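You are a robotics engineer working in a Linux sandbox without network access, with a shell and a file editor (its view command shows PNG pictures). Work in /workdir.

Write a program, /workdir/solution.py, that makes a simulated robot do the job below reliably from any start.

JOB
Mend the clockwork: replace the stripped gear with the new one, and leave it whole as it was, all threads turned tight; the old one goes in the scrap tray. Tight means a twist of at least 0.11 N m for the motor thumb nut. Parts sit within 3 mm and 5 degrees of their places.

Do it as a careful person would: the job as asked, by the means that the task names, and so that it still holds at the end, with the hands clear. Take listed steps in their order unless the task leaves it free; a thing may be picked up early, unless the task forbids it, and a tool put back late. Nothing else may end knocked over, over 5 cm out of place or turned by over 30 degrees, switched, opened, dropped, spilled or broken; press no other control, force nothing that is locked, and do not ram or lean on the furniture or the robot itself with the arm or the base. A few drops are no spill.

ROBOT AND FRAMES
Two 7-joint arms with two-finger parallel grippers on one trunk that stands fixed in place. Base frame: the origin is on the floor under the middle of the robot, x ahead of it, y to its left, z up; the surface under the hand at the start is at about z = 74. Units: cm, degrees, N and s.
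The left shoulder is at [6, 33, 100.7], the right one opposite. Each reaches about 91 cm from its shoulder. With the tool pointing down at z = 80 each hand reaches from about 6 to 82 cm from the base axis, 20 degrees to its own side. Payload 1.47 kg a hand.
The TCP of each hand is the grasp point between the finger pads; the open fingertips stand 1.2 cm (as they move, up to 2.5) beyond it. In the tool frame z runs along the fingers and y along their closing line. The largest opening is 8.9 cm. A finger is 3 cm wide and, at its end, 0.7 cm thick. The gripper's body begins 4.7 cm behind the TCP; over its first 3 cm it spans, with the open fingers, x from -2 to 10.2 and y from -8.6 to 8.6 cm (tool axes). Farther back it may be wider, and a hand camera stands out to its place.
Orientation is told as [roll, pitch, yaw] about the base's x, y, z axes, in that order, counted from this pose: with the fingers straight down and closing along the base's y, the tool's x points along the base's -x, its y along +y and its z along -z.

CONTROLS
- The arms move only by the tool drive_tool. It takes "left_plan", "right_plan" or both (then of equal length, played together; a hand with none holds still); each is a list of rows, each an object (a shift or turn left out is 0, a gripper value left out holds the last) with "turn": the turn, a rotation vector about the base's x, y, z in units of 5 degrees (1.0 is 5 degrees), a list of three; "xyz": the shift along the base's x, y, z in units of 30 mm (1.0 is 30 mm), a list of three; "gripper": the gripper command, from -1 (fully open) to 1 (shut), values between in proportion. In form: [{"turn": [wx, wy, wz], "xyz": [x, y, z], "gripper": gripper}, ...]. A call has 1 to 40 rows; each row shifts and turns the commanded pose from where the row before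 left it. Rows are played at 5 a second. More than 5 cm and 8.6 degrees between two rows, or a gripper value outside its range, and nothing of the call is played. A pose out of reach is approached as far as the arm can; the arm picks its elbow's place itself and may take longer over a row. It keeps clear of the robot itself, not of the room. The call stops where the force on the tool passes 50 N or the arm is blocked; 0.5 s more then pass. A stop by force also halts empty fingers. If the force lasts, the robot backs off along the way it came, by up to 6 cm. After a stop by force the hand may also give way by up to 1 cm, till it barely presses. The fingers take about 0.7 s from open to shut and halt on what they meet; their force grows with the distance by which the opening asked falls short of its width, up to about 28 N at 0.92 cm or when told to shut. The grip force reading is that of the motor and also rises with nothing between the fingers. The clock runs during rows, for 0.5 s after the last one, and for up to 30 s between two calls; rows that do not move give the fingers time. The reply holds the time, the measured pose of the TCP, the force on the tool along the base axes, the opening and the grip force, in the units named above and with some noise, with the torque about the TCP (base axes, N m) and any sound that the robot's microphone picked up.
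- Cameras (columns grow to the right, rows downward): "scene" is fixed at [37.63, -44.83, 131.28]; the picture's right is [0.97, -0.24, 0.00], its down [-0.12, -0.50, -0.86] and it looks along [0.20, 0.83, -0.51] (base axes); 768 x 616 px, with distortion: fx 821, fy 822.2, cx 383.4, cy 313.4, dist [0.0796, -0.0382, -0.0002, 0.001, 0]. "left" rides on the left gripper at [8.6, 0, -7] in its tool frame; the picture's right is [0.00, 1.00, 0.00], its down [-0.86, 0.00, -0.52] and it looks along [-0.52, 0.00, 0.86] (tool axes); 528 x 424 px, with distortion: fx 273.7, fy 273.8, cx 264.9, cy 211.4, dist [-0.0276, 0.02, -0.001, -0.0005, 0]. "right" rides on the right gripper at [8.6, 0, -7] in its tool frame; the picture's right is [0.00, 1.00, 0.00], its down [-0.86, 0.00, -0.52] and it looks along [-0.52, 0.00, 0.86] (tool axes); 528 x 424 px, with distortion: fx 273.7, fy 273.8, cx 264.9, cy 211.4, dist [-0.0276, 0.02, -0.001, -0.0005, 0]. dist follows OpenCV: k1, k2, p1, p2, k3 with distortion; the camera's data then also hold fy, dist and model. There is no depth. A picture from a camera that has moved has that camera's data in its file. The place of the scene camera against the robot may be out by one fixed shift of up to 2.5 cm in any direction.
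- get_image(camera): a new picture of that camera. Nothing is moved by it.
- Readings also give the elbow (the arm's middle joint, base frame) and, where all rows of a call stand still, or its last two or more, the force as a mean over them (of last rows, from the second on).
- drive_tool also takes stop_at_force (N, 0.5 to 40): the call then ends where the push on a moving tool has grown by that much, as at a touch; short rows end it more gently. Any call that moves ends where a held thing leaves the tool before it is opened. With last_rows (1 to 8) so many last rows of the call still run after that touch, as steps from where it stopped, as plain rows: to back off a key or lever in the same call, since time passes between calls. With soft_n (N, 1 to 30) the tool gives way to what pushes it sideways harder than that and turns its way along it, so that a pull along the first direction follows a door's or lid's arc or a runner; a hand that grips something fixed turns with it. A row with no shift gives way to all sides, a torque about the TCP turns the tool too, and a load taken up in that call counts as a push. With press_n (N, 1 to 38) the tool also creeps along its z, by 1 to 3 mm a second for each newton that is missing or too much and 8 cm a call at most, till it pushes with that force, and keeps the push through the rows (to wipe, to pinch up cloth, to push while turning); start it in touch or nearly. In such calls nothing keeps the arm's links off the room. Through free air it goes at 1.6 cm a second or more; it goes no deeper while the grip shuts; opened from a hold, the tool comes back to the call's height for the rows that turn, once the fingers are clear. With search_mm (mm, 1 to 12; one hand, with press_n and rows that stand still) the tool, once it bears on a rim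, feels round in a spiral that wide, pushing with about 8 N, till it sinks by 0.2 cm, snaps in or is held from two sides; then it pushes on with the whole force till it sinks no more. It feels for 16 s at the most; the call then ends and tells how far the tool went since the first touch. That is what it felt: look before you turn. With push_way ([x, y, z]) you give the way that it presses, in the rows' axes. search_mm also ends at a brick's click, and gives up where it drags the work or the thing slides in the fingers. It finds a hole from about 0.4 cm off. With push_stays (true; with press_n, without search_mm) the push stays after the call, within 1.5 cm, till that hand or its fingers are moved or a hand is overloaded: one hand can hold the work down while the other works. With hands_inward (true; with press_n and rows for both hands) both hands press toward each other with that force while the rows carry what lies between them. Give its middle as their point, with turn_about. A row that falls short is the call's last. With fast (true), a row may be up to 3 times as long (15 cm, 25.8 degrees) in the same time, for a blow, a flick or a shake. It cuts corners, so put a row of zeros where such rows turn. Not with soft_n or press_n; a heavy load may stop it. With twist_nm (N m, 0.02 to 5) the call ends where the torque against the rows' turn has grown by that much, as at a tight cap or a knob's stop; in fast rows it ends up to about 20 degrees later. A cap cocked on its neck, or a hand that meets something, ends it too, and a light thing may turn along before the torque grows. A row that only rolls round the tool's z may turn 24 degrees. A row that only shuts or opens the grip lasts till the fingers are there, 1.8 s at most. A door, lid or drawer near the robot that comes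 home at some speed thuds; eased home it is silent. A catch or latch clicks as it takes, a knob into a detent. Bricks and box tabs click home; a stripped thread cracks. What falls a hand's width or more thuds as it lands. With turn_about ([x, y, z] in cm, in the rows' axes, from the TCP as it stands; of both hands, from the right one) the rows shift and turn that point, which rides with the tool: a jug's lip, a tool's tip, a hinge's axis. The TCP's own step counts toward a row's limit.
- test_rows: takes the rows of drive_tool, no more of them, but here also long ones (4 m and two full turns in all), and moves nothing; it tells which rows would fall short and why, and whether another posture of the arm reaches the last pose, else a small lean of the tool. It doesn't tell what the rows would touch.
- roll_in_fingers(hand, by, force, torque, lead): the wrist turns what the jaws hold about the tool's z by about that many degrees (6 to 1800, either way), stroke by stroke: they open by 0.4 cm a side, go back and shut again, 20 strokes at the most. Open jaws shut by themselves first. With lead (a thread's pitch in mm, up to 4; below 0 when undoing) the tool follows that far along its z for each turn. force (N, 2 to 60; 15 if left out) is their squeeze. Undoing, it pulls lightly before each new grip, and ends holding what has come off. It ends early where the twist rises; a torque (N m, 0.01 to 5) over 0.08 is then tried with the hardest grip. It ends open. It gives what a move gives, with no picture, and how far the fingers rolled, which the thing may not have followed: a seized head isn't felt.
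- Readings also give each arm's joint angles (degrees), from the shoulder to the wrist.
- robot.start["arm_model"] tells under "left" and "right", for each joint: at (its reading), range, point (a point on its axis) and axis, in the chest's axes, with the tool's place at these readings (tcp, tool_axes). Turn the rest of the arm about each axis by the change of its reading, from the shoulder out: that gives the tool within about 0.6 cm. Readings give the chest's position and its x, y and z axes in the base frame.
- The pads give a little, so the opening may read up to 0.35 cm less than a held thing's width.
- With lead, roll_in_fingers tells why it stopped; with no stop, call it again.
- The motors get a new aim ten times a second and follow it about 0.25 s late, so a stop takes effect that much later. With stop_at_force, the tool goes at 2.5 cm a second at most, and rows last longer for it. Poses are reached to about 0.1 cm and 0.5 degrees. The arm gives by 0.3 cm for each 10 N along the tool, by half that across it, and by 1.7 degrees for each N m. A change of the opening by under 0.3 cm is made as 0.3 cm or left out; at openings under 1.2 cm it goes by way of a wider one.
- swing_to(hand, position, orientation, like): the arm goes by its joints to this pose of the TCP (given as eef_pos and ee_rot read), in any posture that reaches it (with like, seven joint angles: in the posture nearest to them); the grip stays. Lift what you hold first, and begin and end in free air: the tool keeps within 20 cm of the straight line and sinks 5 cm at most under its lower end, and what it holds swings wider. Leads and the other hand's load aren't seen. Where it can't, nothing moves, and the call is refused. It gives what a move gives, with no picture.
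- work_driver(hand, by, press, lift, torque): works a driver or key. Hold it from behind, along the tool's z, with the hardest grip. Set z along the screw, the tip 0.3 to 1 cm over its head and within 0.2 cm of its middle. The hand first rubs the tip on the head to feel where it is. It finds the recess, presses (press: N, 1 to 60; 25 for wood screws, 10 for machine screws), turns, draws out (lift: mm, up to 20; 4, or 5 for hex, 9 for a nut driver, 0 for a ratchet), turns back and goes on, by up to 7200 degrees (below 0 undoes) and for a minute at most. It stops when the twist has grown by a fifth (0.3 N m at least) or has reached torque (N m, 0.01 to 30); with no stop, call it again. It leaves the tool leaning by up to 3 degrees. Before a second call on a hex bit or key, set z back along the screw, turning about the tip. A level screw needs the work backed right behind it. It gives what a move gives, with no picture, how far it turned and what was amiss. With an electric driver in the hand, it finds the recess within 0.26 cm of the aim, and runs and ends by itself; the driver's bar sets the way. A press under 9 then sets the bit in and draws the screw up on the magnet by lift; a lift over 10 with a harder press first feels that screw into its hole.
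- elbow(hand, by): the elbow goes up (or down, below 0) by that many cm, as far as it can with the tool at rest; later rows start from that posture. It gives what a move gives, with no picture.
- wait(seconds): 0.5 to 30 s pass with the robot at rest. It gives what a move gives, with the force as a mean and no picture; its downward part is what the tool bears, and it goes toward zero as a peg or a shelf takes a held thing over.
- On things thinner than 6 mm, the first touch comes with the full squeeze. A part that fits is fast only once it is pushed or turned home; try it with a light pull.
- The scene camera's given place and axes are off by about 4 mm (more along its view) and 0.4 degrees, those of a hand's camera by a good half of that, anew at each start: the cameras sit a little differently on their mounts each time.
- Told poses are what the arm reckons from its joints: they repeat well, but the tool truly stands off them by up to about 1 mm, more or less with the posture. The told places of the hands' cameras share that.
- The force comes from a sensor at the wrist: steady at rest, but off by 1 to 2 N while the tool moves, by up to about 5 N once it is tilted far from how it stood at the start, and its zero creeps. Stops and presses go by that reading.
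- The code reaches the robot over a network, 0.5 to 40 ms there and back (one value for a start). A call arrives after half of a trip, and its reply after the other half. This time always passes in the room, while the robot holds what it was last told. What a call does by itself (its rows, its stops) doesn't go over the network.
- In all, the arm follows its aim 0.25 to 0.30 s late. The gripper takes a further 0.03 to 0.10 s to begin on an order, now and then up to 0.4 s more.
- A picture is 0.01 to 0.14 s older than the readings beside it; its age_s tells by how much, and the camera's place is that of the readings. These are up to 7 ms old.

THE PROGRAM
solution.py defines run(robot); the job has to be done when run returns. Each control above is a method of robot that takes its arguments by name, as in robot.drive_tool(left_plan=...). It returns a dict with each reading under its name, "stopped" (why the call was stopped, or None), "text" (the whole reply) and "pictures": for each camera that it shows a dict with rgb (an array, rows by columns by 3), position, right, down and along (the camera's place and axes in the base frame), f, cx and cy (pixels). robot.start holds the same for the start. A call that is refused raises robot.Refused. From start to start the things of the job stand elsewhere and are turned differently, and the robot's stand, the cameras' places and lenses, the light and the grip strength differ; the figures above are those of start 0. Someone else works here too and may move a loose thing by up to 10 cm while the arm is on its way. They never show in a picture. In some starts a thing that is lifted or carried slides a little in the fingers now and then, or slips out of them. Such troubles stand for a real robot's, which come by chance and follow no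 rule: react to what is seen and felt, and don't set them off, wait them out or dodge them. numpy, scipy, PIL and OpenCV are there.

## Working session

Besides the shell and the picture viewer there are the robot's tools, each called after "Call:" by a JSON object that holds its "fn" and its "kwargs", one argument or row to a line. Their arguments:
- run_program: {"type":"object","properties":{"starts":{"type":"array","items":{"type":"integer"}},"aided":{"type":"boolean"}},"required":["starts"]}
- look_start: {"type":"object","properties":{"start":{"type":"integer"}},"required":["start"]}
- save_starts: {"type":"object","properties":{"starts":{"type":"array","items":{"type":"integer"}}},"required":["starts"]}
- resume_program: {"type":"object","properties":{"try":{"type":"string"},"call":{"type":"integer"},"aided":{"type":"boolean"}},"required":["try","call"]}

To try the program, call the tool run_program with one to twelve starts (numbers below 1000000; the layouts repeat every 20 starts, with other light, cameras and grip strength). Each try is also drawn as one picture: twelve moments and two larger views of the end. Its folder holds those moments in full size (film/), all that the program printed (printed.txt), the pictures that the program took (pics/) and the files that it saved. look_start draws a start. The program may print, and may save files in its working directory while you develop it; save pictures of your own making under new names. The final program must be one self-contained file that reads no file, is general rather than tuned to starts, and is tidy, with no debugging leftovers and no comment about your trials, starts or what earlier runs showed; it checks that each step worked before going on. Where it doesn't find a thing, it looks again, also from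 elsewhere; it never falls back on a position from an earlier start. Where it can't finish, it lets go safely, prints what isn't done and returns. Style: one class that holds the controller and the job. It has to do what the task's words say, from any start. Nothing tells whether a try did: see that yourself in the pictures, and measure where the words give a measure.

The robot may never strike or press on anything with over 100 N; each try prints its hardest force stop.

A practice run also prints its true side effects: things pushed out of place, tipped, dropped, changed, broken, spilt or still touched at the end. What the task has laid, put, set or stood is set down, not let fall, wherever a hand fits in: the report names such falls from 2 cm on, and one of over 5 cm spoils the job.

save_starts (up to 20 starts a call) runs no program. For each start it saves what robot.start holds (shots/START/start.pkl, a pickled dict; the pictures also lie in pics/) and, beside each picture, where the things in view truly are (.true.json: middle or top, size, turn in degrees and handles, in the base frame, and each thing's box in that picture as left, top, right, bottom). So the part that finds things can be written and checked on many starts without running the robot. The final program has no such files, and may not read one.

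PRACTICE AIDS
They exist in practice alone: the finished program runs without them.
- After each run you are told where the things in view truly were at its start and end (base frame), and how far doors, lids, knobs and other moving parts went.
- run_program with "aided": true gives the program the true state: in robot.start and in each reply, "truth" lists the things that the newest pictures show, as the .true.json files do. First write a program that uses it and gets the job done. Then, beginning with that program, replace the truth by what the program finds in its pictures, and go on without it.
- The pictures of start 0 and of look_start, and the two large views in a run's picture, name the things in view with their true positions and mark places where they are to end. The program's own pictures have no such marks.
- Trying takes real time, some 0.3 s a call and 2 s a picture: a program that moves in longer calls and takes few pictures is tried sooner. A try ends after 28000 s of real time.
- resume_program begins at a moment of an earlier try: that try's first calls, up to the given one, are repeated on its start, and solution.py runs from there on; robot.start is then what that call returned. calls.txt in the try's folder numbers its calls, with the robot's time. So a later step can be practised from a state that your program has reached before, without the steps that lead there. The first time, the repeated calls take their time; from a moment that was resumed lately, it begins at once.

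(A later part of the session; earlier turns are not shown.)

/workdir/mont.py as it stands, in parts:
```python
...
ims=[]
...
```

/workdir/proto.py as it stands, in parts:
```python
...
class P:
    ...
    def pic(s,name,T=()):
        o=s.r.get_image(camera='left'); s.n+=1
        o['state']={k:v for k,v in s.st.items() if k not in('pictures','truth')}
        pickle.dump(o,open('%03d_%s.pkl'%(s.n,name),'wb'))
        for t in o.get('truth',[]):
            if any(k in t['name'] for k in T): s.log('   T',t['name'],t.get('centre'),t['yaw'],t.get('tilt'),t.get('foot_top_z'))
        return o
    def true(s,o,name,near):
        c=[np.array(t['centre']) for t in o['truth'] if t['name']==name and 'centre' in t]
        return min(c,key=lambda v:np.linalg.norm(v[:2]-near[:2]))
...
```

Call:
{"fn": "resume_program", "kwargs": {
  "try": "008_start2",
  "call": 338,
  "aided": true
}}

```text
start 2: the program ran to its end; ended at 496 s after 116 calls; force stops 0; side effects: motor nut1 is still touched; picture: runs/010_start2/film.png
truly, at the start (base frame, cm): red spring barrel middle [49.1, 19.2, 77.5], turned -90.0 degrees; steel double gear middle [45.3, 19.2, 78.5], turned -90.0 degrees; new gear middle [40.4, 39.2, 75.1], turned 39.0 degrees; green governor middle [45.3, 13.3, 79.0], turned -90.0 degrees; yellow motor cover middle [45.3, 16.6, 79.6], turned -90.0 degrees; motor winder middle [49.1, 19.2, 80.5], turned -90.0 degrees; motor thumb nut middle [45.3, 22.8, 80.8], turned -90.0 degrees; motor thumb nut middle [45.3, 10.4, 80.8], turned -90.0 degrees; stripped gear middle [45.3, 16.2, 78.8], turned -90.0 degrees; scrap tray top [31.8, 32.0, 74.4], turned -90.0 degrees; red wheelset middle [52.3, -10.9, 76.6], turned -90.0 degrees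; boiler collar middle [43.3, -9.5, 74.4], turned -90.0 degrees; scrap tray middle [31.8, 32.0, 75.1], turned -90.0 degrees; motor base middle [45.3, 16.6, 77.7], turned -90.0 degrees; green boiler middle [35.8, -12.7, 76.3], turned -90.0 degrees; red wheelset middle [52.3, -16.5, 76.6], turned -90.0 degrees
truly, at the end (base frame, cm): red spring barrel middle [49.1, 19.2, 77.5], turned -90.0 degrees; steel double gear middle [45.3, 19.2, 78.5], turned -90.0 degrees; new gear middle [45.3, 16.2, 78.8], turned 37.0 degrees; green governor middle [45.2, 13.3, 79.0], turned -92.0 degrees; yellow motor cover middle [45.3, 16.6, 79.6], turned -91.0 degrees; motor winder middle [49.1, 19.2, 80.5], turned -90.0 degrees; motor thumb nut middle [28.4, 11.6, 74.6], turned 109.0 degrees; motor thumb nut middle [45.2, 10.4, 80.8], turned 92.0 degrees; stripped gear middle [31.8, 32.1, 75.5], turned -90.0 degrees; scrap tray top [31.8, 32.0, 74.4], turned -90.0 degrees; motor base middle [45.3, 16.6, 77.7], turned -90.0 degrees; boiler collar middle [43.3, -9.5, 74.4], turned -90.0 degrees; red wheelset middle [52.3, -10.9, 76.6], turned -90.0 degrees; clockwork leaflet middle [68.9, 19.5, 87.3], turned -88.0 degrees; green boiler middle [35.8, -12.7, 76.3], turned -90.0 degrees; scrap tray middle [31.8, 32.0, 75.1], turned -90.0 degrees
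```

```bash
cd /workdir; cut -c1-170 runs/010_start2/log.txt | grep -v "28.4, 11.6"
```

```text
begin 379.5 [45.28, 10.4, 83.37] [0.1, 0.1, -90.2] F [0.0, 0.1, 0.1] T [-0.04, -0.01, 0.03] gap 1.84 27.5 j7 123.8  
press 380.3 [45.28, 10.4, 83.37] [0.1, 0.1, -90.2] F [0.0, 0.1, 0.0] T [-0.02, -0.01, 0.03] gap 1.84 27.6 j7 123.8  
in0 382.6 [45.29, 10.48, 83.32] [-0.2, 0.1, 54.2] F [-0.1, 0.4, -0.5] T [0.0, -0.07, 0.02] gap 1.84 27.9 j7 -86.5  
in1 390.2 [45.27, 10.43, 83.24] [0.0, -0.2, 68.7] F [-1.5, 3.0, -0.1] T [-0.08, -0.1, 0.02] gap 1.88 27.9 j7 -72.5  
in2 398.1 [45.26, 10.44, 83.09] [-0.2, -0.2, 68.8] F [-0.8, 3.1, -0.6] T [-0.04, -0.12, 0.02] gap 1.88 27.7 j7 -72.5  
in3 405.5 [45.22, 10.44, 83.13] [0.0, -0.2, 69.1] F [-0.7, 1.8, -0.4] T [0.02, -0.11, 0.0] gap 1.84 27.5 j7 -71.4  
in4 412.9 [45.25, 10.43, 83.08] [0.0, -0.2, 69.2] F [-1.1, 2.9, -0.3] T [-0.04, -0.1, -0.02] gap 1.88 28.1 j7 -71.7  
in5 421.1 [45.26, 10.4, 83.02] [0.0, -0.2, 69.0] F [0.3, -0.3, -0.3] T [-0.03, -0.04, -0.02] gap 1.88 27.6 j7 -72.0  
in6 429.2 [45.25, 10.43, 82.96] [0.0, -0.1, 69.0] F [-0.5, -0.4, -0.1] T [0.08, -0.04, -0.01] gap 1.88 27.7 j7 -71.6  
in7 437.2 [45.25, 10.4, 82.96] [-0.1, -0.1, 69.2] F [-0.9, 0.7, 0.2] T [-0.07, -0.03, 0.02] gap 1.88 28.0 j7 -71.9  
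in8 445.3 [45.3, 10.45, 82.92] [-0.1, -0.2, 69.3] F [0.0, -0.5, -2.0] T [0.0, -0.12, -0.02] gap 1.84 27.8 j7 -71.9  
   T motor thumb nut [45.3, 10.4, 80.8] -36.0 0 [80.2, 81.5]
   T motor base [45.3, 16.6, 77.7] -90.0 0 [74.0, 81.4]
t0 451.9 [45.28, 10.41, 82.93] [-0.3, -0.1, -86.9] F [-0.8, 0.3, -0.1] T [-0.01, -0.01, -0.02] gap 1.88 28.0 j7 125.7  
t1 452.7 [45.27, 10.4, 82.93] [-0.3, -0.1, -98.8] F [-0.5, 0.3, -0.5] T [-0.07, -0.07, -0.02] gap 1.88 27.7 j7 114.0  
t2 453.6 [45.26, 10.4, 82.92] [-0.1, 0.0, -110.8] F [-0.7, 0.1, -0.5] T [0.0, -0.14, 0.02] gap 1.88 28.4 j7 103.5  
t3 454.5 [45.26, 10.4, 82.92] [-0.1, 0.0, -122.9] F [-0.1, 0.0, -0.2] T [-0.02, -0.04, 0.02] gap 1.88 27.8 j7 91.5  
t4 455.2 [45.28, 10.37, 82.9] [-0.1, 0.0, -134.7] F [-0.3, 0.0, -0.1] T [0.01, -0.02, -0.02] gap 1.88 27.6 j7 80.0  
t5 456.0 [45.28, 10.37, 82.9] [-0.2, 0.0, -146.9] F [-0.2, 0.0, 0.0] T [-0.01, 0.04, 0.0] gap 1.88 28.0 j7 68.1  
t6 456.8 [45.27, 10.37, 82.9] [-0.2, -0.1, -158.8] F [-0.3, -0.1, -0.1] T [0.01, -0.05, -0.01] gap 1.88 28.2 j7 56.5  
t7 457.6 [45.27, 10.38, 82.9] [-0.2, -0.1, -171.0] F [-0.5, 0.8, 0.3] T [-0.03, -0.06, 0.02] gap 1.88 28.1 j7 44.6  
t8 458.4 [45.27, 10.38, 82.89] [-0.3, -0.1, 177.0] F [-0.1, 0.0, -0.3] T [0.02, -0.05, 0.02] gap 1.88 27.9 j7 33.0  
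t9 459.1 [45.27, 10.38, 82.89] [-0.3, -0.1, 165.0] F [-0.1, 0.0, -0.2] T [0.03, -0.05, -0.02] gap 1.88 27.8 j7 21.4  
t10 460.1 [45.27, 10.39, 82.89] [-0.2, -0.1, 153.1] F [-0.4, 0.1, -0.2] T [-0.02, -0.1, 0.0] gap 1.88 27.5 j7 9.6  
t11 460.8 [45.27, 10.39, 82.88] [-0.2, -0.1, 141.1] F [-0.4, 0.2, -0.3] T [-0.03, -0.1, -0.02] gap 1.88 27.8 j7 -2.1  
t12 461.6 [45.27, 10.39, 82.88] [-0.2, -0.1, 129.3] F [-0.2, 0.2, -0.2] T [-0.02, -0.07, -0.02] gap 1.88 28.2 j7 -13.6  
t13 462.3 [45.27, 10.39, 82.88] [-0.2, -0.1, 117.2] F [0.0, 0.0, -0.2] T [0.02, -0.07, -0.02] gap 1.88 27.6 j7 -25.3  
t14 463.1 [45.27, 10.39, 82.88] [-0.3, -0.1, 105.0] F [0.0, -0.2, -0.2] T [0.0, -0.05, -0.02] gap 1.88 27.9 j7 -37.1  
t15 463.8 [45.27, 10.39, 82.88] [-0.3, -0.2, 93.2] F [0.1, -0.1, 0.1] T [0.04, -0.08, 0.0] gap 1.88 27.4 j7 -48.6  
t16 464.6 [45.28, 10.4, 82.88] [-0.1, -0.2, 81.3] F [-1.0, 0.5, 0.3] T [0.01, -0.1, 0.01] gap 1.88 28.1 j7 -60.2  
t17 465.4 [45.28, 10.4, 82.87] [-0.1, -0.2, 69.4] F [0.0, 0.2, -0.2] T [-0.01, -0.02, 0.1] gap 1.84 27.8 j7 -70.7  
   T motor thumb nut [45.3, 10.4, 80.8] 111.0 0 [80.1, 81.4]
   T motor base [45.3, 16.6, 77.7] -90.0 0 [74.0, 81.4]
u0 466.1 [45.28, 10.4, 82.87] [-0.1, -0.2, 67.4] F [-0.2, 0.1, -0.2] T [-0.04, -0.04, 0.1] gap 1.84 27.7 j7 -72.5  
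u1 466.9 [45.28, 10.4, 82.87] [-0.1, -0.2, 65.5] F [-0.4, -0.1, -0.3] T [0.07, -0.1, 0.09] gap 1.84 27.8 j7 -74.4  
u2 467.6 [45.28, 10.41, 82.87] [-0.1, -0.3, 63.6] F [-0.6, 0.4, 0.4] T [0.06, -0.04, 0.11] gap 1.84 27.4 j7 -76.2  
u3 468.4 [45.29, 10.41, 82.87] [-0.1, -0.3, 61.7] F [-0.4, -0.2, -0.3] T [0.08, -0.11, 0.08] gap 1.84 28.2 j7 -78.0  
   T motor thumb nut [45.3, 10.4, 80.8] 106.0 0 [80.1, 81.4]
   T motor base [45.3, 16.6, 77.7] -90.0 0 [74.0, 81.4]
u4 469.1 [45.29, 10.42, 82.87] [-0.1, -0.3, 59.6] F [-0.5, 0.2, 0.2] T [-0.01, -0.06, 0.16] gap 1.84 27.6 j7 -80.0  
u5 469.9 [45.3, 10.42, 82.87] [-0.1, -0.3, 57.7] F [0.3, -0.3, -0.1] T [-0.03, -0.04, 0.17] gap 1.84 28.5 j7 -81.8  
u6 470.7 [45.3, 10.45, 82.88] [-0.1, -0.3, 55.7] F [0.4, -0.4, -0.2] T [0.1, -0.03, 0.12] gap 1.84 28.2 j7 -83.7  
u7 471.4 [45.31, 10.45, 82.88] [-0.1, -0.3, 53.5] F [-0.1, 0.1, 0.0] T [0.03, -0.07, 0.15] gap 1.84 28.3 j7 -85.9  
   T motor thumb nut [45.3, 10.4, 80.8] 101.0 0 [80.1, 81.4]
   T motor base [45.3, 16.6, 77.7] -90.0 0 [74.0, 81.4]
u8 472.2 [45.31, 10.45, 82.88] [-0.1, -0.3, 51.7] F [0.0, 0.5, -0.1] T [0.01, -0.05, 0.15] gap 1.84 27.7 j7 -87.5  
u9 472.9 [45.31, 10.46, 82.88] [-0.1, -0.3, 49.7] F [0.0, 0.3, 0.1] T [0.02, -0.06, 0.21] gap 1.84 28.7 j7 -89.4  
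u10 473.7 [45.32, 10.46, 82.88] [-0.1, -0.4, 47.5] F [0.2, -0.2, -0.2] T [0.05, -0.06, 0.17] gap 1.88 27.5 j7 -91.5  
u11 474.4 [45.33, 10.46, 82.88] [0.0, -0.2, 45.6] F [0.7, -0.5, -0.3] T [0.0, 0.0, 0.16] gap 1.88 28.1 j7 -93.4  
   T motor thumb nut [45.3, 10.4, 80.8] 96.0 0 [80.1, 81.4]
   T motor base [45.3, 16.6, 77.7] -90.0 0 [74.0, 81.4]
u12 475.2 [45.35, 10.47, 82.88] [0.0, -0.3, 43.8] F [0.1, 0.2, 0.0] T [-0.05, -0.05, 0.21] gap 1.88 28.2 j7 -95.0  
u13 476.0 [45.32, 10.44, 82.88] [0.0, -0.4, 41.4] F [1.4, 2.2, -0.2] T [-0.04, -0.1, 0.19] gap 1.88 28.0 j7 -97.1  
u14 476.7 [45.31, 10.44, 82.88] [-0.1, 0.0, 39.4] F [0.6, 0.7, -0.1] T [0.02, 0.0, 0.14] gap 1.88 28.4 j7 -99.6  
u15 477.5 [45.29, 10.42, 82.88] [-0.1, 0.0, 37.6] F [0.6, -0.3, -0.5] T [-0.09, -0.03, 0.14] gap 1.88 28.4 j7 -101.3  
   T motor thumb nut [45.2, 10.4, 80.8] 95.0 0 [80.1, 81.4]
   T motor base [45.3, 16.6, 77.7] -90.0 0 [74.0, 81.4]
u16 478.2 [45.3, 10.43, 82.88] [-0.1, -0.1, 35.5] F [0.3, -0.3, -0.1] T [0.08, -0.05, 0.12] gap 1.88 27.8 j7 -103.2  
u17 479.0 [45.31, 10.44, 82.88] [-0.1, -0.1, 33.6] F [-0.2, 0.2, -0.1] T [0.03, -0.09, 0.1] gap 1.88 28.3 j7 -105.0  
u18 479.8 [45.32, 10.44, 82.88] [-0.1, -0.1, 31.5] F [0.4, -0.5, -0.4] T [-0.01, -0.08, 0.1] gap 1.88 27.6 j7 -107.0  
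u19 480.5 [45.32, 10.44, 82.88] [-0.1, -0.1, 29.6] F [-0.1, 0.0, -0.2] T [0.03, -0.08, 0.07] gap 1.88 27.5 j7 -108.8  
   T motor thumb nut [45.2, 10.4, 80.8] 94.0 0 [80.1, 81.4]
   T motor base [45.3, 16.6, 77.7] -90.0 0 [74.0, 81.4]
u20 481.3 [45.31, 10.43, 82.88] [-0.1, -0.1, 27.6] F [0.0, -0.1, -0.5] T [-0.05, -0.01, 0.08] gap 1.88 28.1 j7 -110.6  
u21 482.0 [45.3, 10.42, 82.88] [-0.1, -0.1, 25.5] F [-0.3, -0.2, -0.3] T [0.03, -0.09, 0.07] gap 1.88 28.0 j7 -112.5  
u22 482.8 [45.31, 10.43, 82.88] [-0.1, -0.2, 23.5] F [-0.5, 0.1, -0.2] T [0.0, -0.09, 0.08] gap 1.88 27.7 j7 -114.4  
u23 483.5 [45.32, 10.43, 82.88] [-0.1, -0.2, 21.5] F [-0.2, -0.3, 0.0] T [0.01, -0.07, 0.13] gap 1.84 28.0 j7 -116.4  
   T motor thumb nut [45.2, 10.4, 80.8] 94.0 0 [80.1, 81.4]
   T motor base [45.3, 16.6, 77.7] -90.0 0 [74.0, 81.4]
u24 484.3 [45.33, 10.43, 82.88] [-0.1, -0.2, 19.6] F [0.1, -0.4, -0.2] T [0.08, -0.05, 0.15] gap 1.84 28.1 j7 -118.1  
u25 485.1 [45.33, 10.43, 82.88] [-0.1, -0.2, 17.6] F [-0.3, -0.4, -0.7] T [0.08, -0.13, 0.12] gap 1.84 27.9 j7 -119.9  
u26 485.8 [45.31, 10.42, 82.88] [0.0, -0.2, 15.6] F [-0.2, -0.3, -0.4] T [-0.08, -0.12, 0.17] gap 1.84 27.8 j7 -121.8  
u27 486.6 [45.3, 10.42, 82.88] [-0.1, -0.2, 13.7] F [-0.2, -0.4, -0.5] T [0.01, -0.06, 0.27] gap 1.88 27.4 j7 -123.5  
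   T motor thumb nut [45.2, 10.4, 80.8] 94.0 0 [80.1, 81.4]
   T motor base [45.3, 16.6, 77.7] -90.0 0 [74.0, 81.4]
u28 487.4 [45.31, 10.42, 82.88] [0.0, -0.3, 11.7] F [-0.2, -0.3, -0.2] T [0.11, -0.08, 0.21] gap 1.88 27.4 j7 -125.3  
u29 488.1 [45.32, 10.42, 82.88] [0.0, -0.3, 9.6] F [0.3, -0.4, 0.1] T [-0.05, -0.03, 0.23] gap 1.88 27.9 j7 -127.3  
u30 488.9 [45.32, 10.42, 82.88] [0.0, -0.3, 7.6] F [0.3, -0.6, -0.4] T [-0.07, -0.07, 0.18] gap 1.88 28.4 j7 -129.2  
u31 489.6 [45.33, 10.41, 82.88] [0.0, -0.1, 5.5] F [0.4, -0.2, -0.5] T [-0.06, -0.03, 0.19] gap 1.88 27.7 j7 -131.2  
   T motor thumb nut [45.2, 10.4, 80.8] 93.0 0 [80.1, 81.4]
   T motor base [45.3, 16.6, 77.7] -90.0 0 [74.0, 81.4]
u32 490.4 [45.32, 10.41, 82.88] [0.0, -0.1, 3.6] F [-0.4, -0.3, -0.5] T [0.09, -0.1, 0.12] gap 1.88 27.8 j7 -132.9  
u33 491.1 [45.32, 10.41, 82.88] [0.0, -0.1, 1.5] F [-0.4, -0.1, -0.7] T [0.05, -0.08, 0.11] gap 1.88 27.8 j7 -134.8  
u34 491.9 [45.33, 10.41, 82.88] [0.0, -0.2, -0.4] F [-0.4, -0.5, -0.5] T [0.05, -0.1, 0.14] gap 1.88 27.7 j7 -136.6  
u35 492.6 [45.34, 10.4, 82.88] [0.0, -0.2, -2.5] F [-0.7, -0.5, -0.4] T [-0.01, -0.11, 0.11] gap 1.88 27.8 j7 -138.5  
   T motor thumb nut [45.2, 10.4, 80.8] 92.0 0 [80.1, 81.4]
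   T motor base [45.3, 16.6, 77.7] -90.0 0 [74.0, 81.4]
u36 493.4 [45.31, 10.4, 82.88] [0.0, -0.3, -4.4] F [0.8, -0.3, -0.5] T [0.01, -0.1, 0.07] gap 1.88 28.0 j7 -140.3  
u37 494.2 [45.28, 10.4, 82.88] [0.0, -0.3, -6.5] F [-0.5, 0.3, 0.3] T [0.05, -0.05, 0.08] gap 1.88 28.1 j7 -142.2  
u38 494.9 [45.28, 10.4, 82.88] [0.0, -0.2, -8.5] F [-0.4, 0.3, -0.5] T [0.01, -0.1, 0.05] gap 1.88 27.9 j7 -144.0  
u39 495.7 [45.28, 10.4, 82.88] [0.1, -0.2, -10.5] F [0.0, 0.1, -0.2] T [-0.09, -0.05, 0.11] gap 1.84 27.7 j7 -145.9  
   T motor thumb nut [45.2, 10.4, 80.8] 92.0 0 [80.1, 81.4]
   T motor base [45.3, 16.6, 77.7] -90.0 0 [74.0, 81.4]
```

```bash
cd /workdir; cat mont.py; grep -h "^grip" runs/008_start*/log.txt | awk '{print $(NF-2)}' | sort -n | uniq -c | tail -30 | tr '\n' ';'; cat > pm.py <<'E'
import sys,pickle,cv2,numpy as np
# pm.py out ncols scale files...
out,nc,sc=sys.argv[1],int(sys.argv[2]),float(sys.argv[3]); ims=[]
for f in sys.argv[4:]:
    o=pickle.load(open(f,'rb')); p=list(o['pictures'].values())[0]
    im=cv2.resize(np.ascontiguousarray(p['rgb'][...,::-1]),None,fx=sc,fy=sc,interpolation=cv2.INTER_CUBIC if sc>1 else cv2.INTER_AREA)
    cv2.putText(im,'/'.join(f.split('/')[-2:])[4:-4],(4,14),0,0.45,(0,0,255),1); ims.append(im)
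while len(ims)%nc: ims.append(ims[0]*0)
cv2.imwrite(out,np.vstack([np.hstack(ims[i:i+nc]) for i in range(0,len(ims),nc)]))
E
python3 pm.py v/a.png 3 1 runs/008_start2/00[1-9]*.pkl
```

```text
import sys,cv2,numpy as np
out,sc,nc=sys.argv[1],float(sys.argv[2]),int(sys.argv[3])
ims=[]
for f in sys.argv[4:]:
    im=cv2.imread(f)
    if ims==[]: h,w=int(im.shape[0]*sc),int(im.shape[1]*sc)
    im=cv2.resize(im,(w,h),interpolation=cv2.INTER_CUBIC if sc>1 else cv2.INTER_AREA)
    cv2.putText(im,f[-32:],(5,16),0,0.5,(0,255,0),1)
    ims.append(im)
while len(ims)%nc: ims.append(np.zeros_like(ims[0]))
cv2.imwrite(out,np.vstack([np.hstack(ims[i:i+nc]) for i in range(0,len(ims),nc)]))
     19 0.0;      2 from;      1 is;     23 0.1;      6 0.2;      1 21.6;      2 22.3;      1 22.4;      3 27.5;      2 27.6;      6 27.7;      5 27.8;      5 27.9;      3 28.0;      7 28.1;      4 28.2;
```

View /workdir/v/a.png

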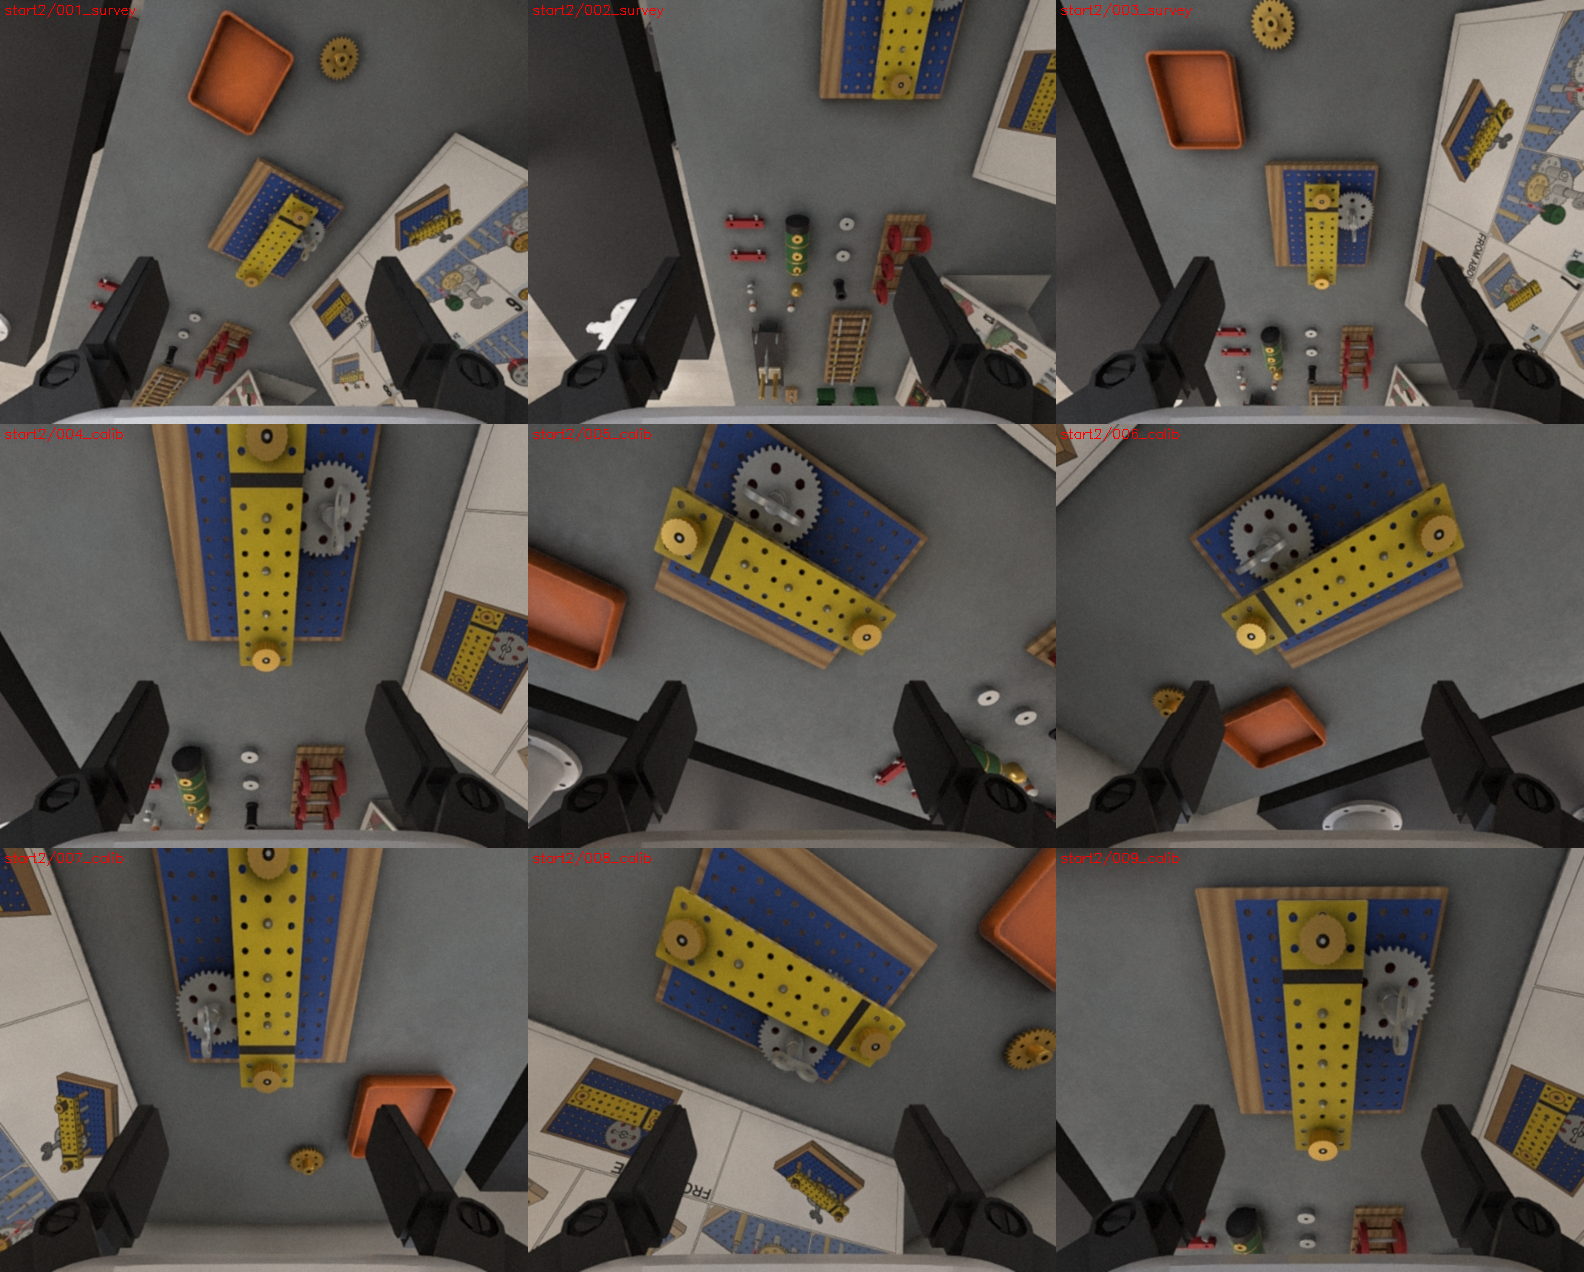

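```bash
cd /workdir; d=runs/008_start2; python3 pm.py v/a.png 4 0.9 $d/010* $d/012* $d/015* $d/022* $d/026* $d/029* $d/030* $d/032* $d/036* $d/039* $d/040* $d/044* $d/048* $d/052* $d/056* $d/064*
```

```text
(no output)
```

View /workdir/v/a.png

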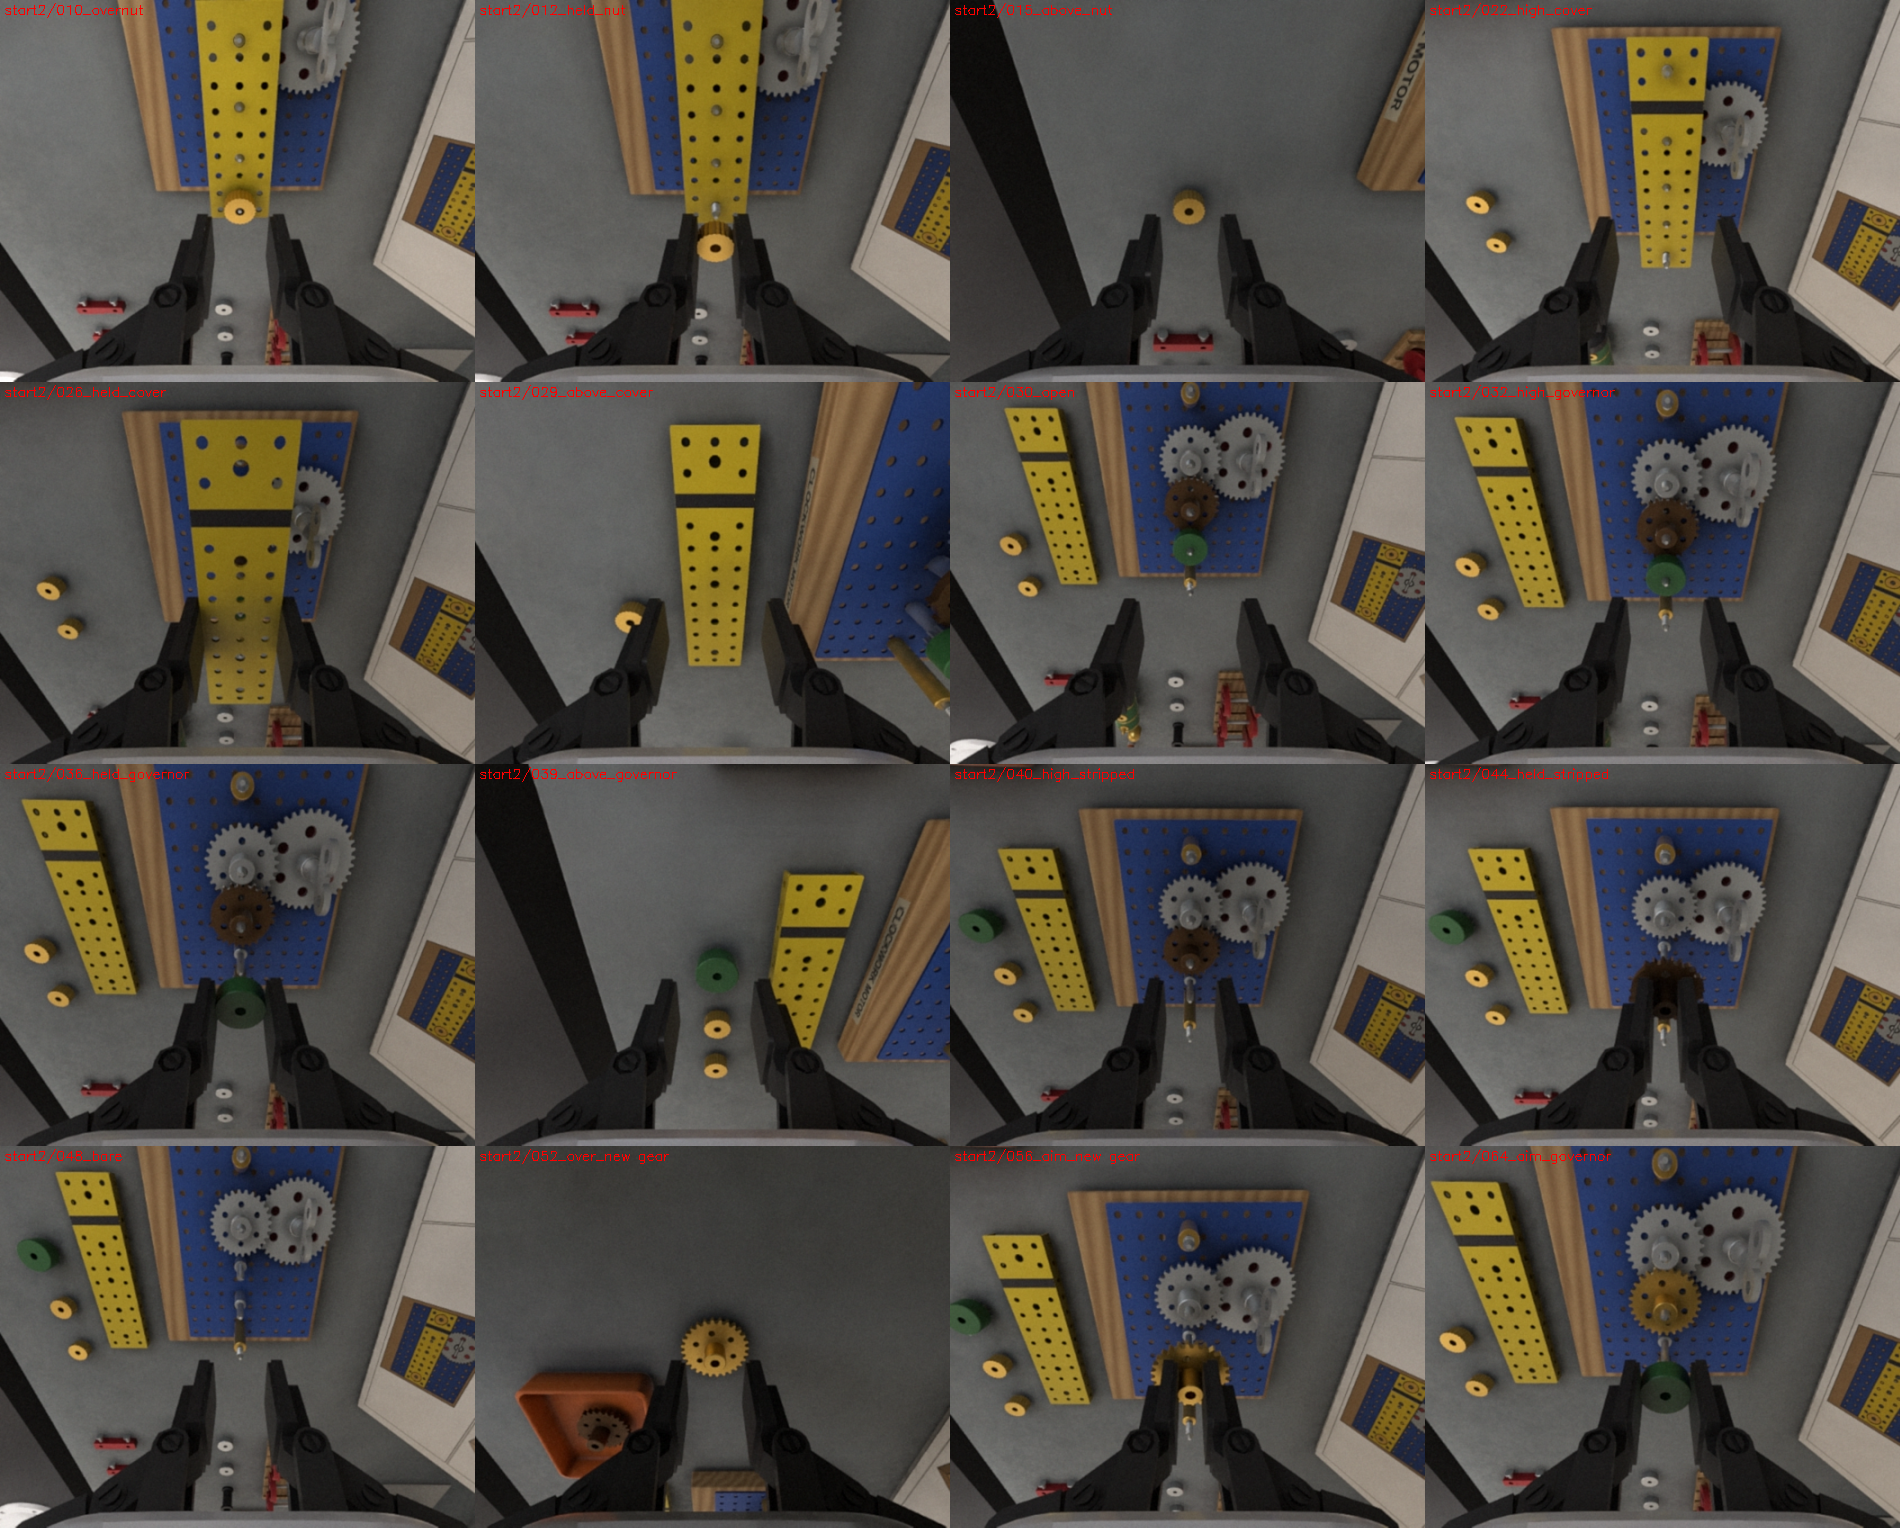

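```bash
cd /workdir; python3 mont.py v/a.png 0.5 5 $(for i in $(seq 0 19); do echo shots/$i/pics/000_scene.png; done); ls shots/0 shots/0/pics; python3 -c "
import json;d=json.load(open('shots/0/pics/000_scene.true.json'));print(d if not isinstance(d,list) else d[:3])" | cut -c1-1500
```

```text
shots/0:
pics
start.pkl

shots/0/pics:
000_left.json
000_left.png
000_left.true.json
000_right.json
000_right.png
000_right.true.json
000_scene.json
000_scene.png
000_scene.true.json
{'time_s': 0.0, 'things': [{'name': 'red spring barrel', 'centre': [69.1, 14.2, 77.5], 'size': [5.3, 5.3, 3.0], 'yaw': -90.0, 'tilt': 0, 'foot_top_z': [76.0, 79.0], 'box': [537, 416, 581, 458]}, {'name': 'steel double gear', 'centre': [65.3, 14.2, 78.5], 'size': [3.9, 3.9, 2.7], 'yaw': -90.0, 'tilt': 0, 'foot_top_z': [77.2, 79.9], 'box': [495, 422, 527, 449]}, {'name': 'new gear', 'centre': [60.7, 35.3, 75.1], 'size': [3.9, 3.9, 2.2], 'yaw': -82.0, 'tilt': 0, 'foot_top_z': [74.0, 76.2], 'box': [399, 342, 424, 366]}, {'name': 'yellow motor cover', 'centre': [65.3, 11.6, 79.6], 'size': [15.2, 3.8, 1.1], 'yaw': -90.0, 'tilt': 0, 'foot_top_z': [79.1, 80.1], 'box': [482, 386, 583, 501]}, {'name': 'motor winder', 'centre': [69.1, 14.2, 80.5], 'size': [3.4, 1.0, 3.1], 'yaw': -90.0, 'tilt': 0, 'foot_top_z': [79.0, 82.1], 'box': [548, 390, 565, 425]}, {'name': 'motor thumb nut', 'centre': [65.3, 17.8, 80.8], 'size': [1.9, 1.9, 1.3], 'yaw': -90.0, 'tilt': 0, 'foot_top_z': [80.1, 81.4], 'box': [496, 381, 516, 400]}, {'name': 'motor thumb nut', 'centre': [65.3, 5.4, 80.8], 'size': [1.9, 1.9, 1.3], 'yaw': -90.0, 'tilt': 0, 'foot_top_z': [80.1, 81.4], 'box': [545, 459, 569, 483]}, {'name': 'stripped gear', 'centre': [65.3, 11.2, 78.8], 'size': [3.9, 3.9, 2.2], 'yaw': -90.0, 'tilt': 0, 'foot_top_z': [77.7, 79.9],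 'box': [509, 437, 539, 463]}, {'name': 'scrap tray', 'top': [51.8, 27.0, 74.4], 'size': [9.4, 7.9], 'yaw': -90.0}, {'name': 'red buffer beam', 'centre': [47.8, -14.0, 74.5], 'size'
```

View /workdir/v/a.png

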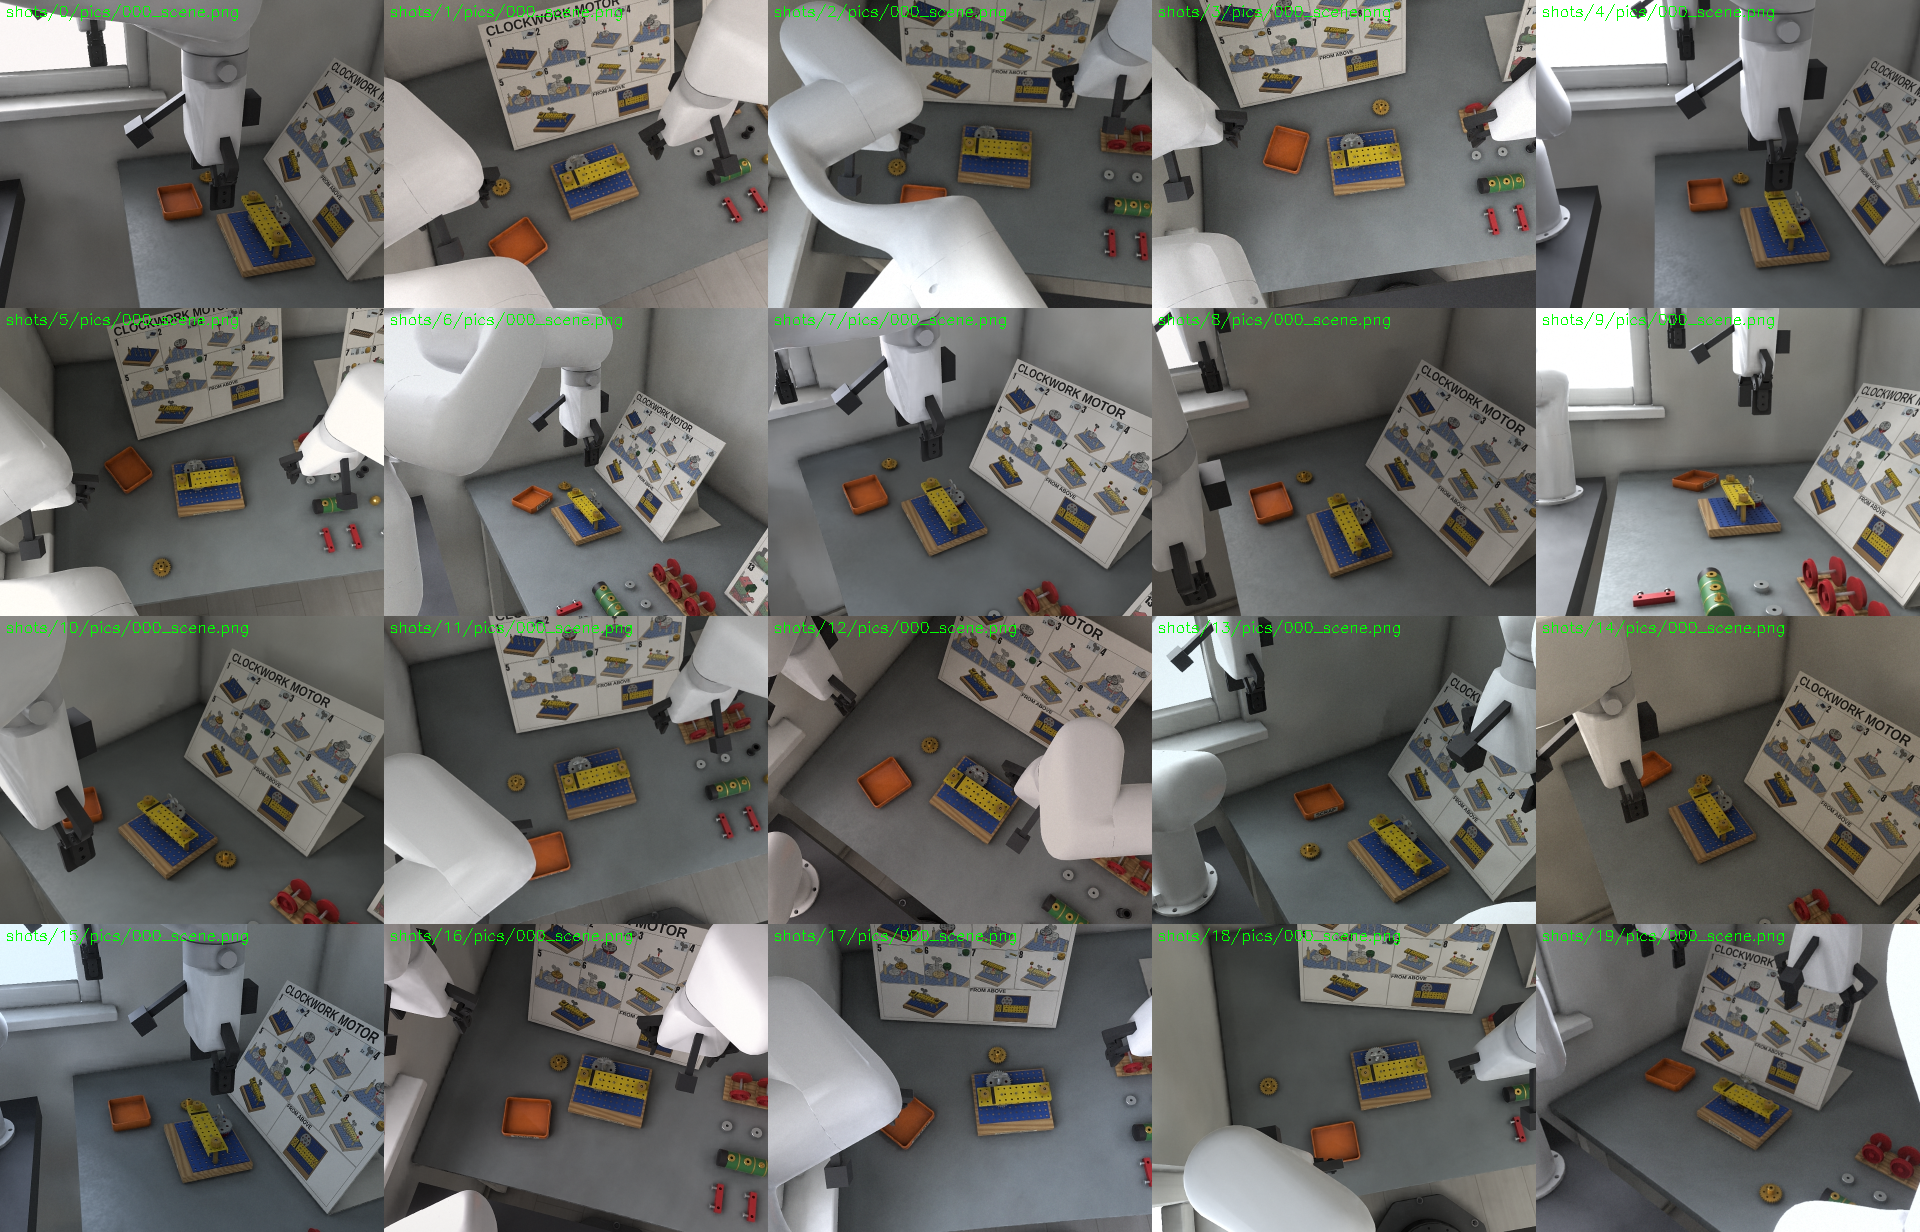

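```bash
cd /workdir; python3 - <<'E'
import pickle,json,numpy as np
for i in range(20):
    s=pickle.load(open(f'shots/{i}/start.pkl','rb'))
    T={}
    for c in ('scene','left','right'):
        for t in json.load(open(f'shots/{i}/pics/000_{c}.true.json'))['things']: T[t['name']]=t
    g=lambda n: T[n].get('centre',T[n].get('top'))[:2] if n in T else None
    print(i,'m',g('motor base'),'gear',g('new gear'),'tray',g('scrap tray'),'leaf',g('clockwork leaflet'),T.get('clockwork leaflet',{}).get('yaw'),'\n    L',np.round(s['left_eef_pos']).astype(int),np.round(s['left_joint angles']).astype(int),np.round(s['left_elbow']).astype(int),'R',np.round(s['right_eef_pos']).astype(int))
print(json.dumps(s['arm_model']['left']))
E
```

```text
0 m [65.3, 11.6] gear [60.7, 35.3] tray [51.8, 27.0] leaf None None 
    L [ 38  36 107] [-44 -36  27 128  16  84 157] [ -2  22 127] R [ 51  -1 100]
1 m [55.3, 11.6] gear [61.5, 32.0] tray [47.0, 32.4] leaf None None 
    L [ 48  39 103] [-42 -12  31 118   6  72 167] [  6  30 130] R [ 46   1 102]
2 m [45.3, 16.6] gear [40.4, 39.2] tray [31.8, 32.0] leaf None None 
    L [ 33  37 105] [-59 -52  32 137  24  90 142] [ -2  14 122] R [ 46   2 102]
3 m None gear [58.5, 5.6] tray [50.7, 29.5] leaf None None 
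    L [ 44  39 106] [-50 -24  34 121  13  79 159] [  3  25 129] R [ 38  -7 106]
4 m None gear [50.8, 43.1] tray [41.8, 37.0] leaf None None 
    L [ 39  51 105] [-62 -23  28 122  11  78 142] [  5  26 130] R [ 46   2 104]
5 m None gear [36.8, 25.2] tray [62.5, 30.8] leaf None None 
    L [ 42  40 109] [-54 -28  33 118  15  86 155] [  3  24 129] R [46 -7 98]
6 m [55.3, 11.6] gear [57.7, 30.4] tray [45.5, 27.4] leaf None None 
    L [ 39  36 109] [-58 -38  36 122  21  90 152] [  1  19 126] R [ 46  -3 106]
7 m [55.3, 11.6] gear [51.0, 35.8] tray [41.8, 27.0] leaf None None 
    L [ 31  34 103] [-47 -54  29 142  23  89 151] [ -7  16 122] R [ 46  -1 109]
8 m None gear [61.8, 32.7] tray [51.8, 27.0] leaf None None 
    L [ 46  36 106] [-61 -25  46 117  18  81 160] [  5  23 129] R [ 38  -8 109]
9 m [45.3, 11.6] gear [50.8, 24.4] tray [39.8, 35.1] leaf [70.3, -1.5] -90.0 
    L [ 35  30 109] [  41  -39  -23  127  -14   90 -157] [ -4  44 126] R [46  3 99]
10 m [65.3, 11.6] gear [70.2, -1.0] tray [55.8, 31.4] leaf None None 
    L [ 39  24 109] [  49  -29  -26  121  -12   86 -153] [  1  42 129] R [ 39  -4 109]
11 m [55.3, 16.6] gear [60.2, 34.5] tray [41.8, 32.0] leaf None None 
    L [ 40  40 108] [-42 -29  22 122  11  85 157] [  0  25 129] R [55  0 99]
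12 m [45.3, 11.6] gear [49.7, 28.2] tray [36.0, 31.0] leaf None None 
    L [ 39  39 107] [-58 -36  34 126  20  85 150] [  1  20 127] R [46 -1 98]
13 m [45.3, 16.6] gear [30.8, 27.9] tray [39.9, 40.1] leaf None None 
    L [ 26  39 108] [-56 -60  20 138  17 100 137] [ -5  13 120] R [ 46  -1 107]
14 m [65.3, 11.6] gear [70.2, 25.5] tray [59.0, 35.9] leaf None None 
    L [ 44  32 101] [  48  -24  -40  128  -16   71 -164] [  3  41 129] R [ 46  -1 106]
15 m [50.3, 16.6] gear [51.0, 31.8] tray [36.8, 32.0] leaf None None 
    L [ 33  37 108] [-50 -47  26 133  18  91 148] [ -4  18 124] R [ 46   3 102]
16 m [45.3, 11.6] gear [49.3, 24.7] tray [34.6, 28.1] leaf [66.4, 13.3] -94.0 
    L [ 38  39 109] [-40 -32  20 124  11  87 157] [ -2  24 128] R [46  1 99]
17 m [50.3, 16.6] gear [61.9, 18.3] tray [48.0, 40.0] leaf None None 
    L [ 40  43 106] [-42 -26  20 125   9  80 154] [  1  26 129] R [ 46   1 105]
18 m [55.3, 11.6] gear [57.8, 40.1] tray [41.8, 27.0] leaf None None 
    L [ 36  35 109] [-61 -48  35 126  25  96 147] [ -1  15 124] R [ 46   1 106]
19 m [45.3, 11.6] gear [31.2, -5.1] tray [44.9, 34.8] leaf [65.9, 20.7] -87.0 
    L [ 48  37 104] [-60 -16  48 116  12  76 164] [  7  27 130] R [ 46  -2 105]
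{"at": [-59.96, -15.91, 47.96, 115.53, 12.12, 75.57, 163.82], "range": [[-175.0, 175.0], [-116.0, 118.0], [-175.0, 175.0], [-3.0, 181.0], [-175.0, 175.0], [-95.0, 178.0], [-175.0, 175.0]], "point": [[6.0, 33.0, 0.0], [6.0, 33.0, 0.0], [1.98, 26.05, 28.18], [7.05, 27.02, 29.14], [41.17, 35.22, 27.96], [41.17, 35.22, 27.96], [48.47, 37.34, 18.26]], "axis": [[0.0, 0.0, -1.0], [-0.8656, 0.5007, 0.0], [0.1372, 0.2373, -0.9617], [-0.2221, 0.9535, 0.2036], [-0.9302, -0.2698, 0.2489], [-0.2785, 0.9605, 0.0003], [-0.0003, -0.0003, 1.0]], "slides": [false, false, false, false, false, false, false], "tcp": [48.48, 37.35, 3.28], "tool_axes": [[-1.0, 0.0003, -0.0003], [0.0003, 1.0, 0.0003], [0.0003, 0.0003, -1.0]]}
```

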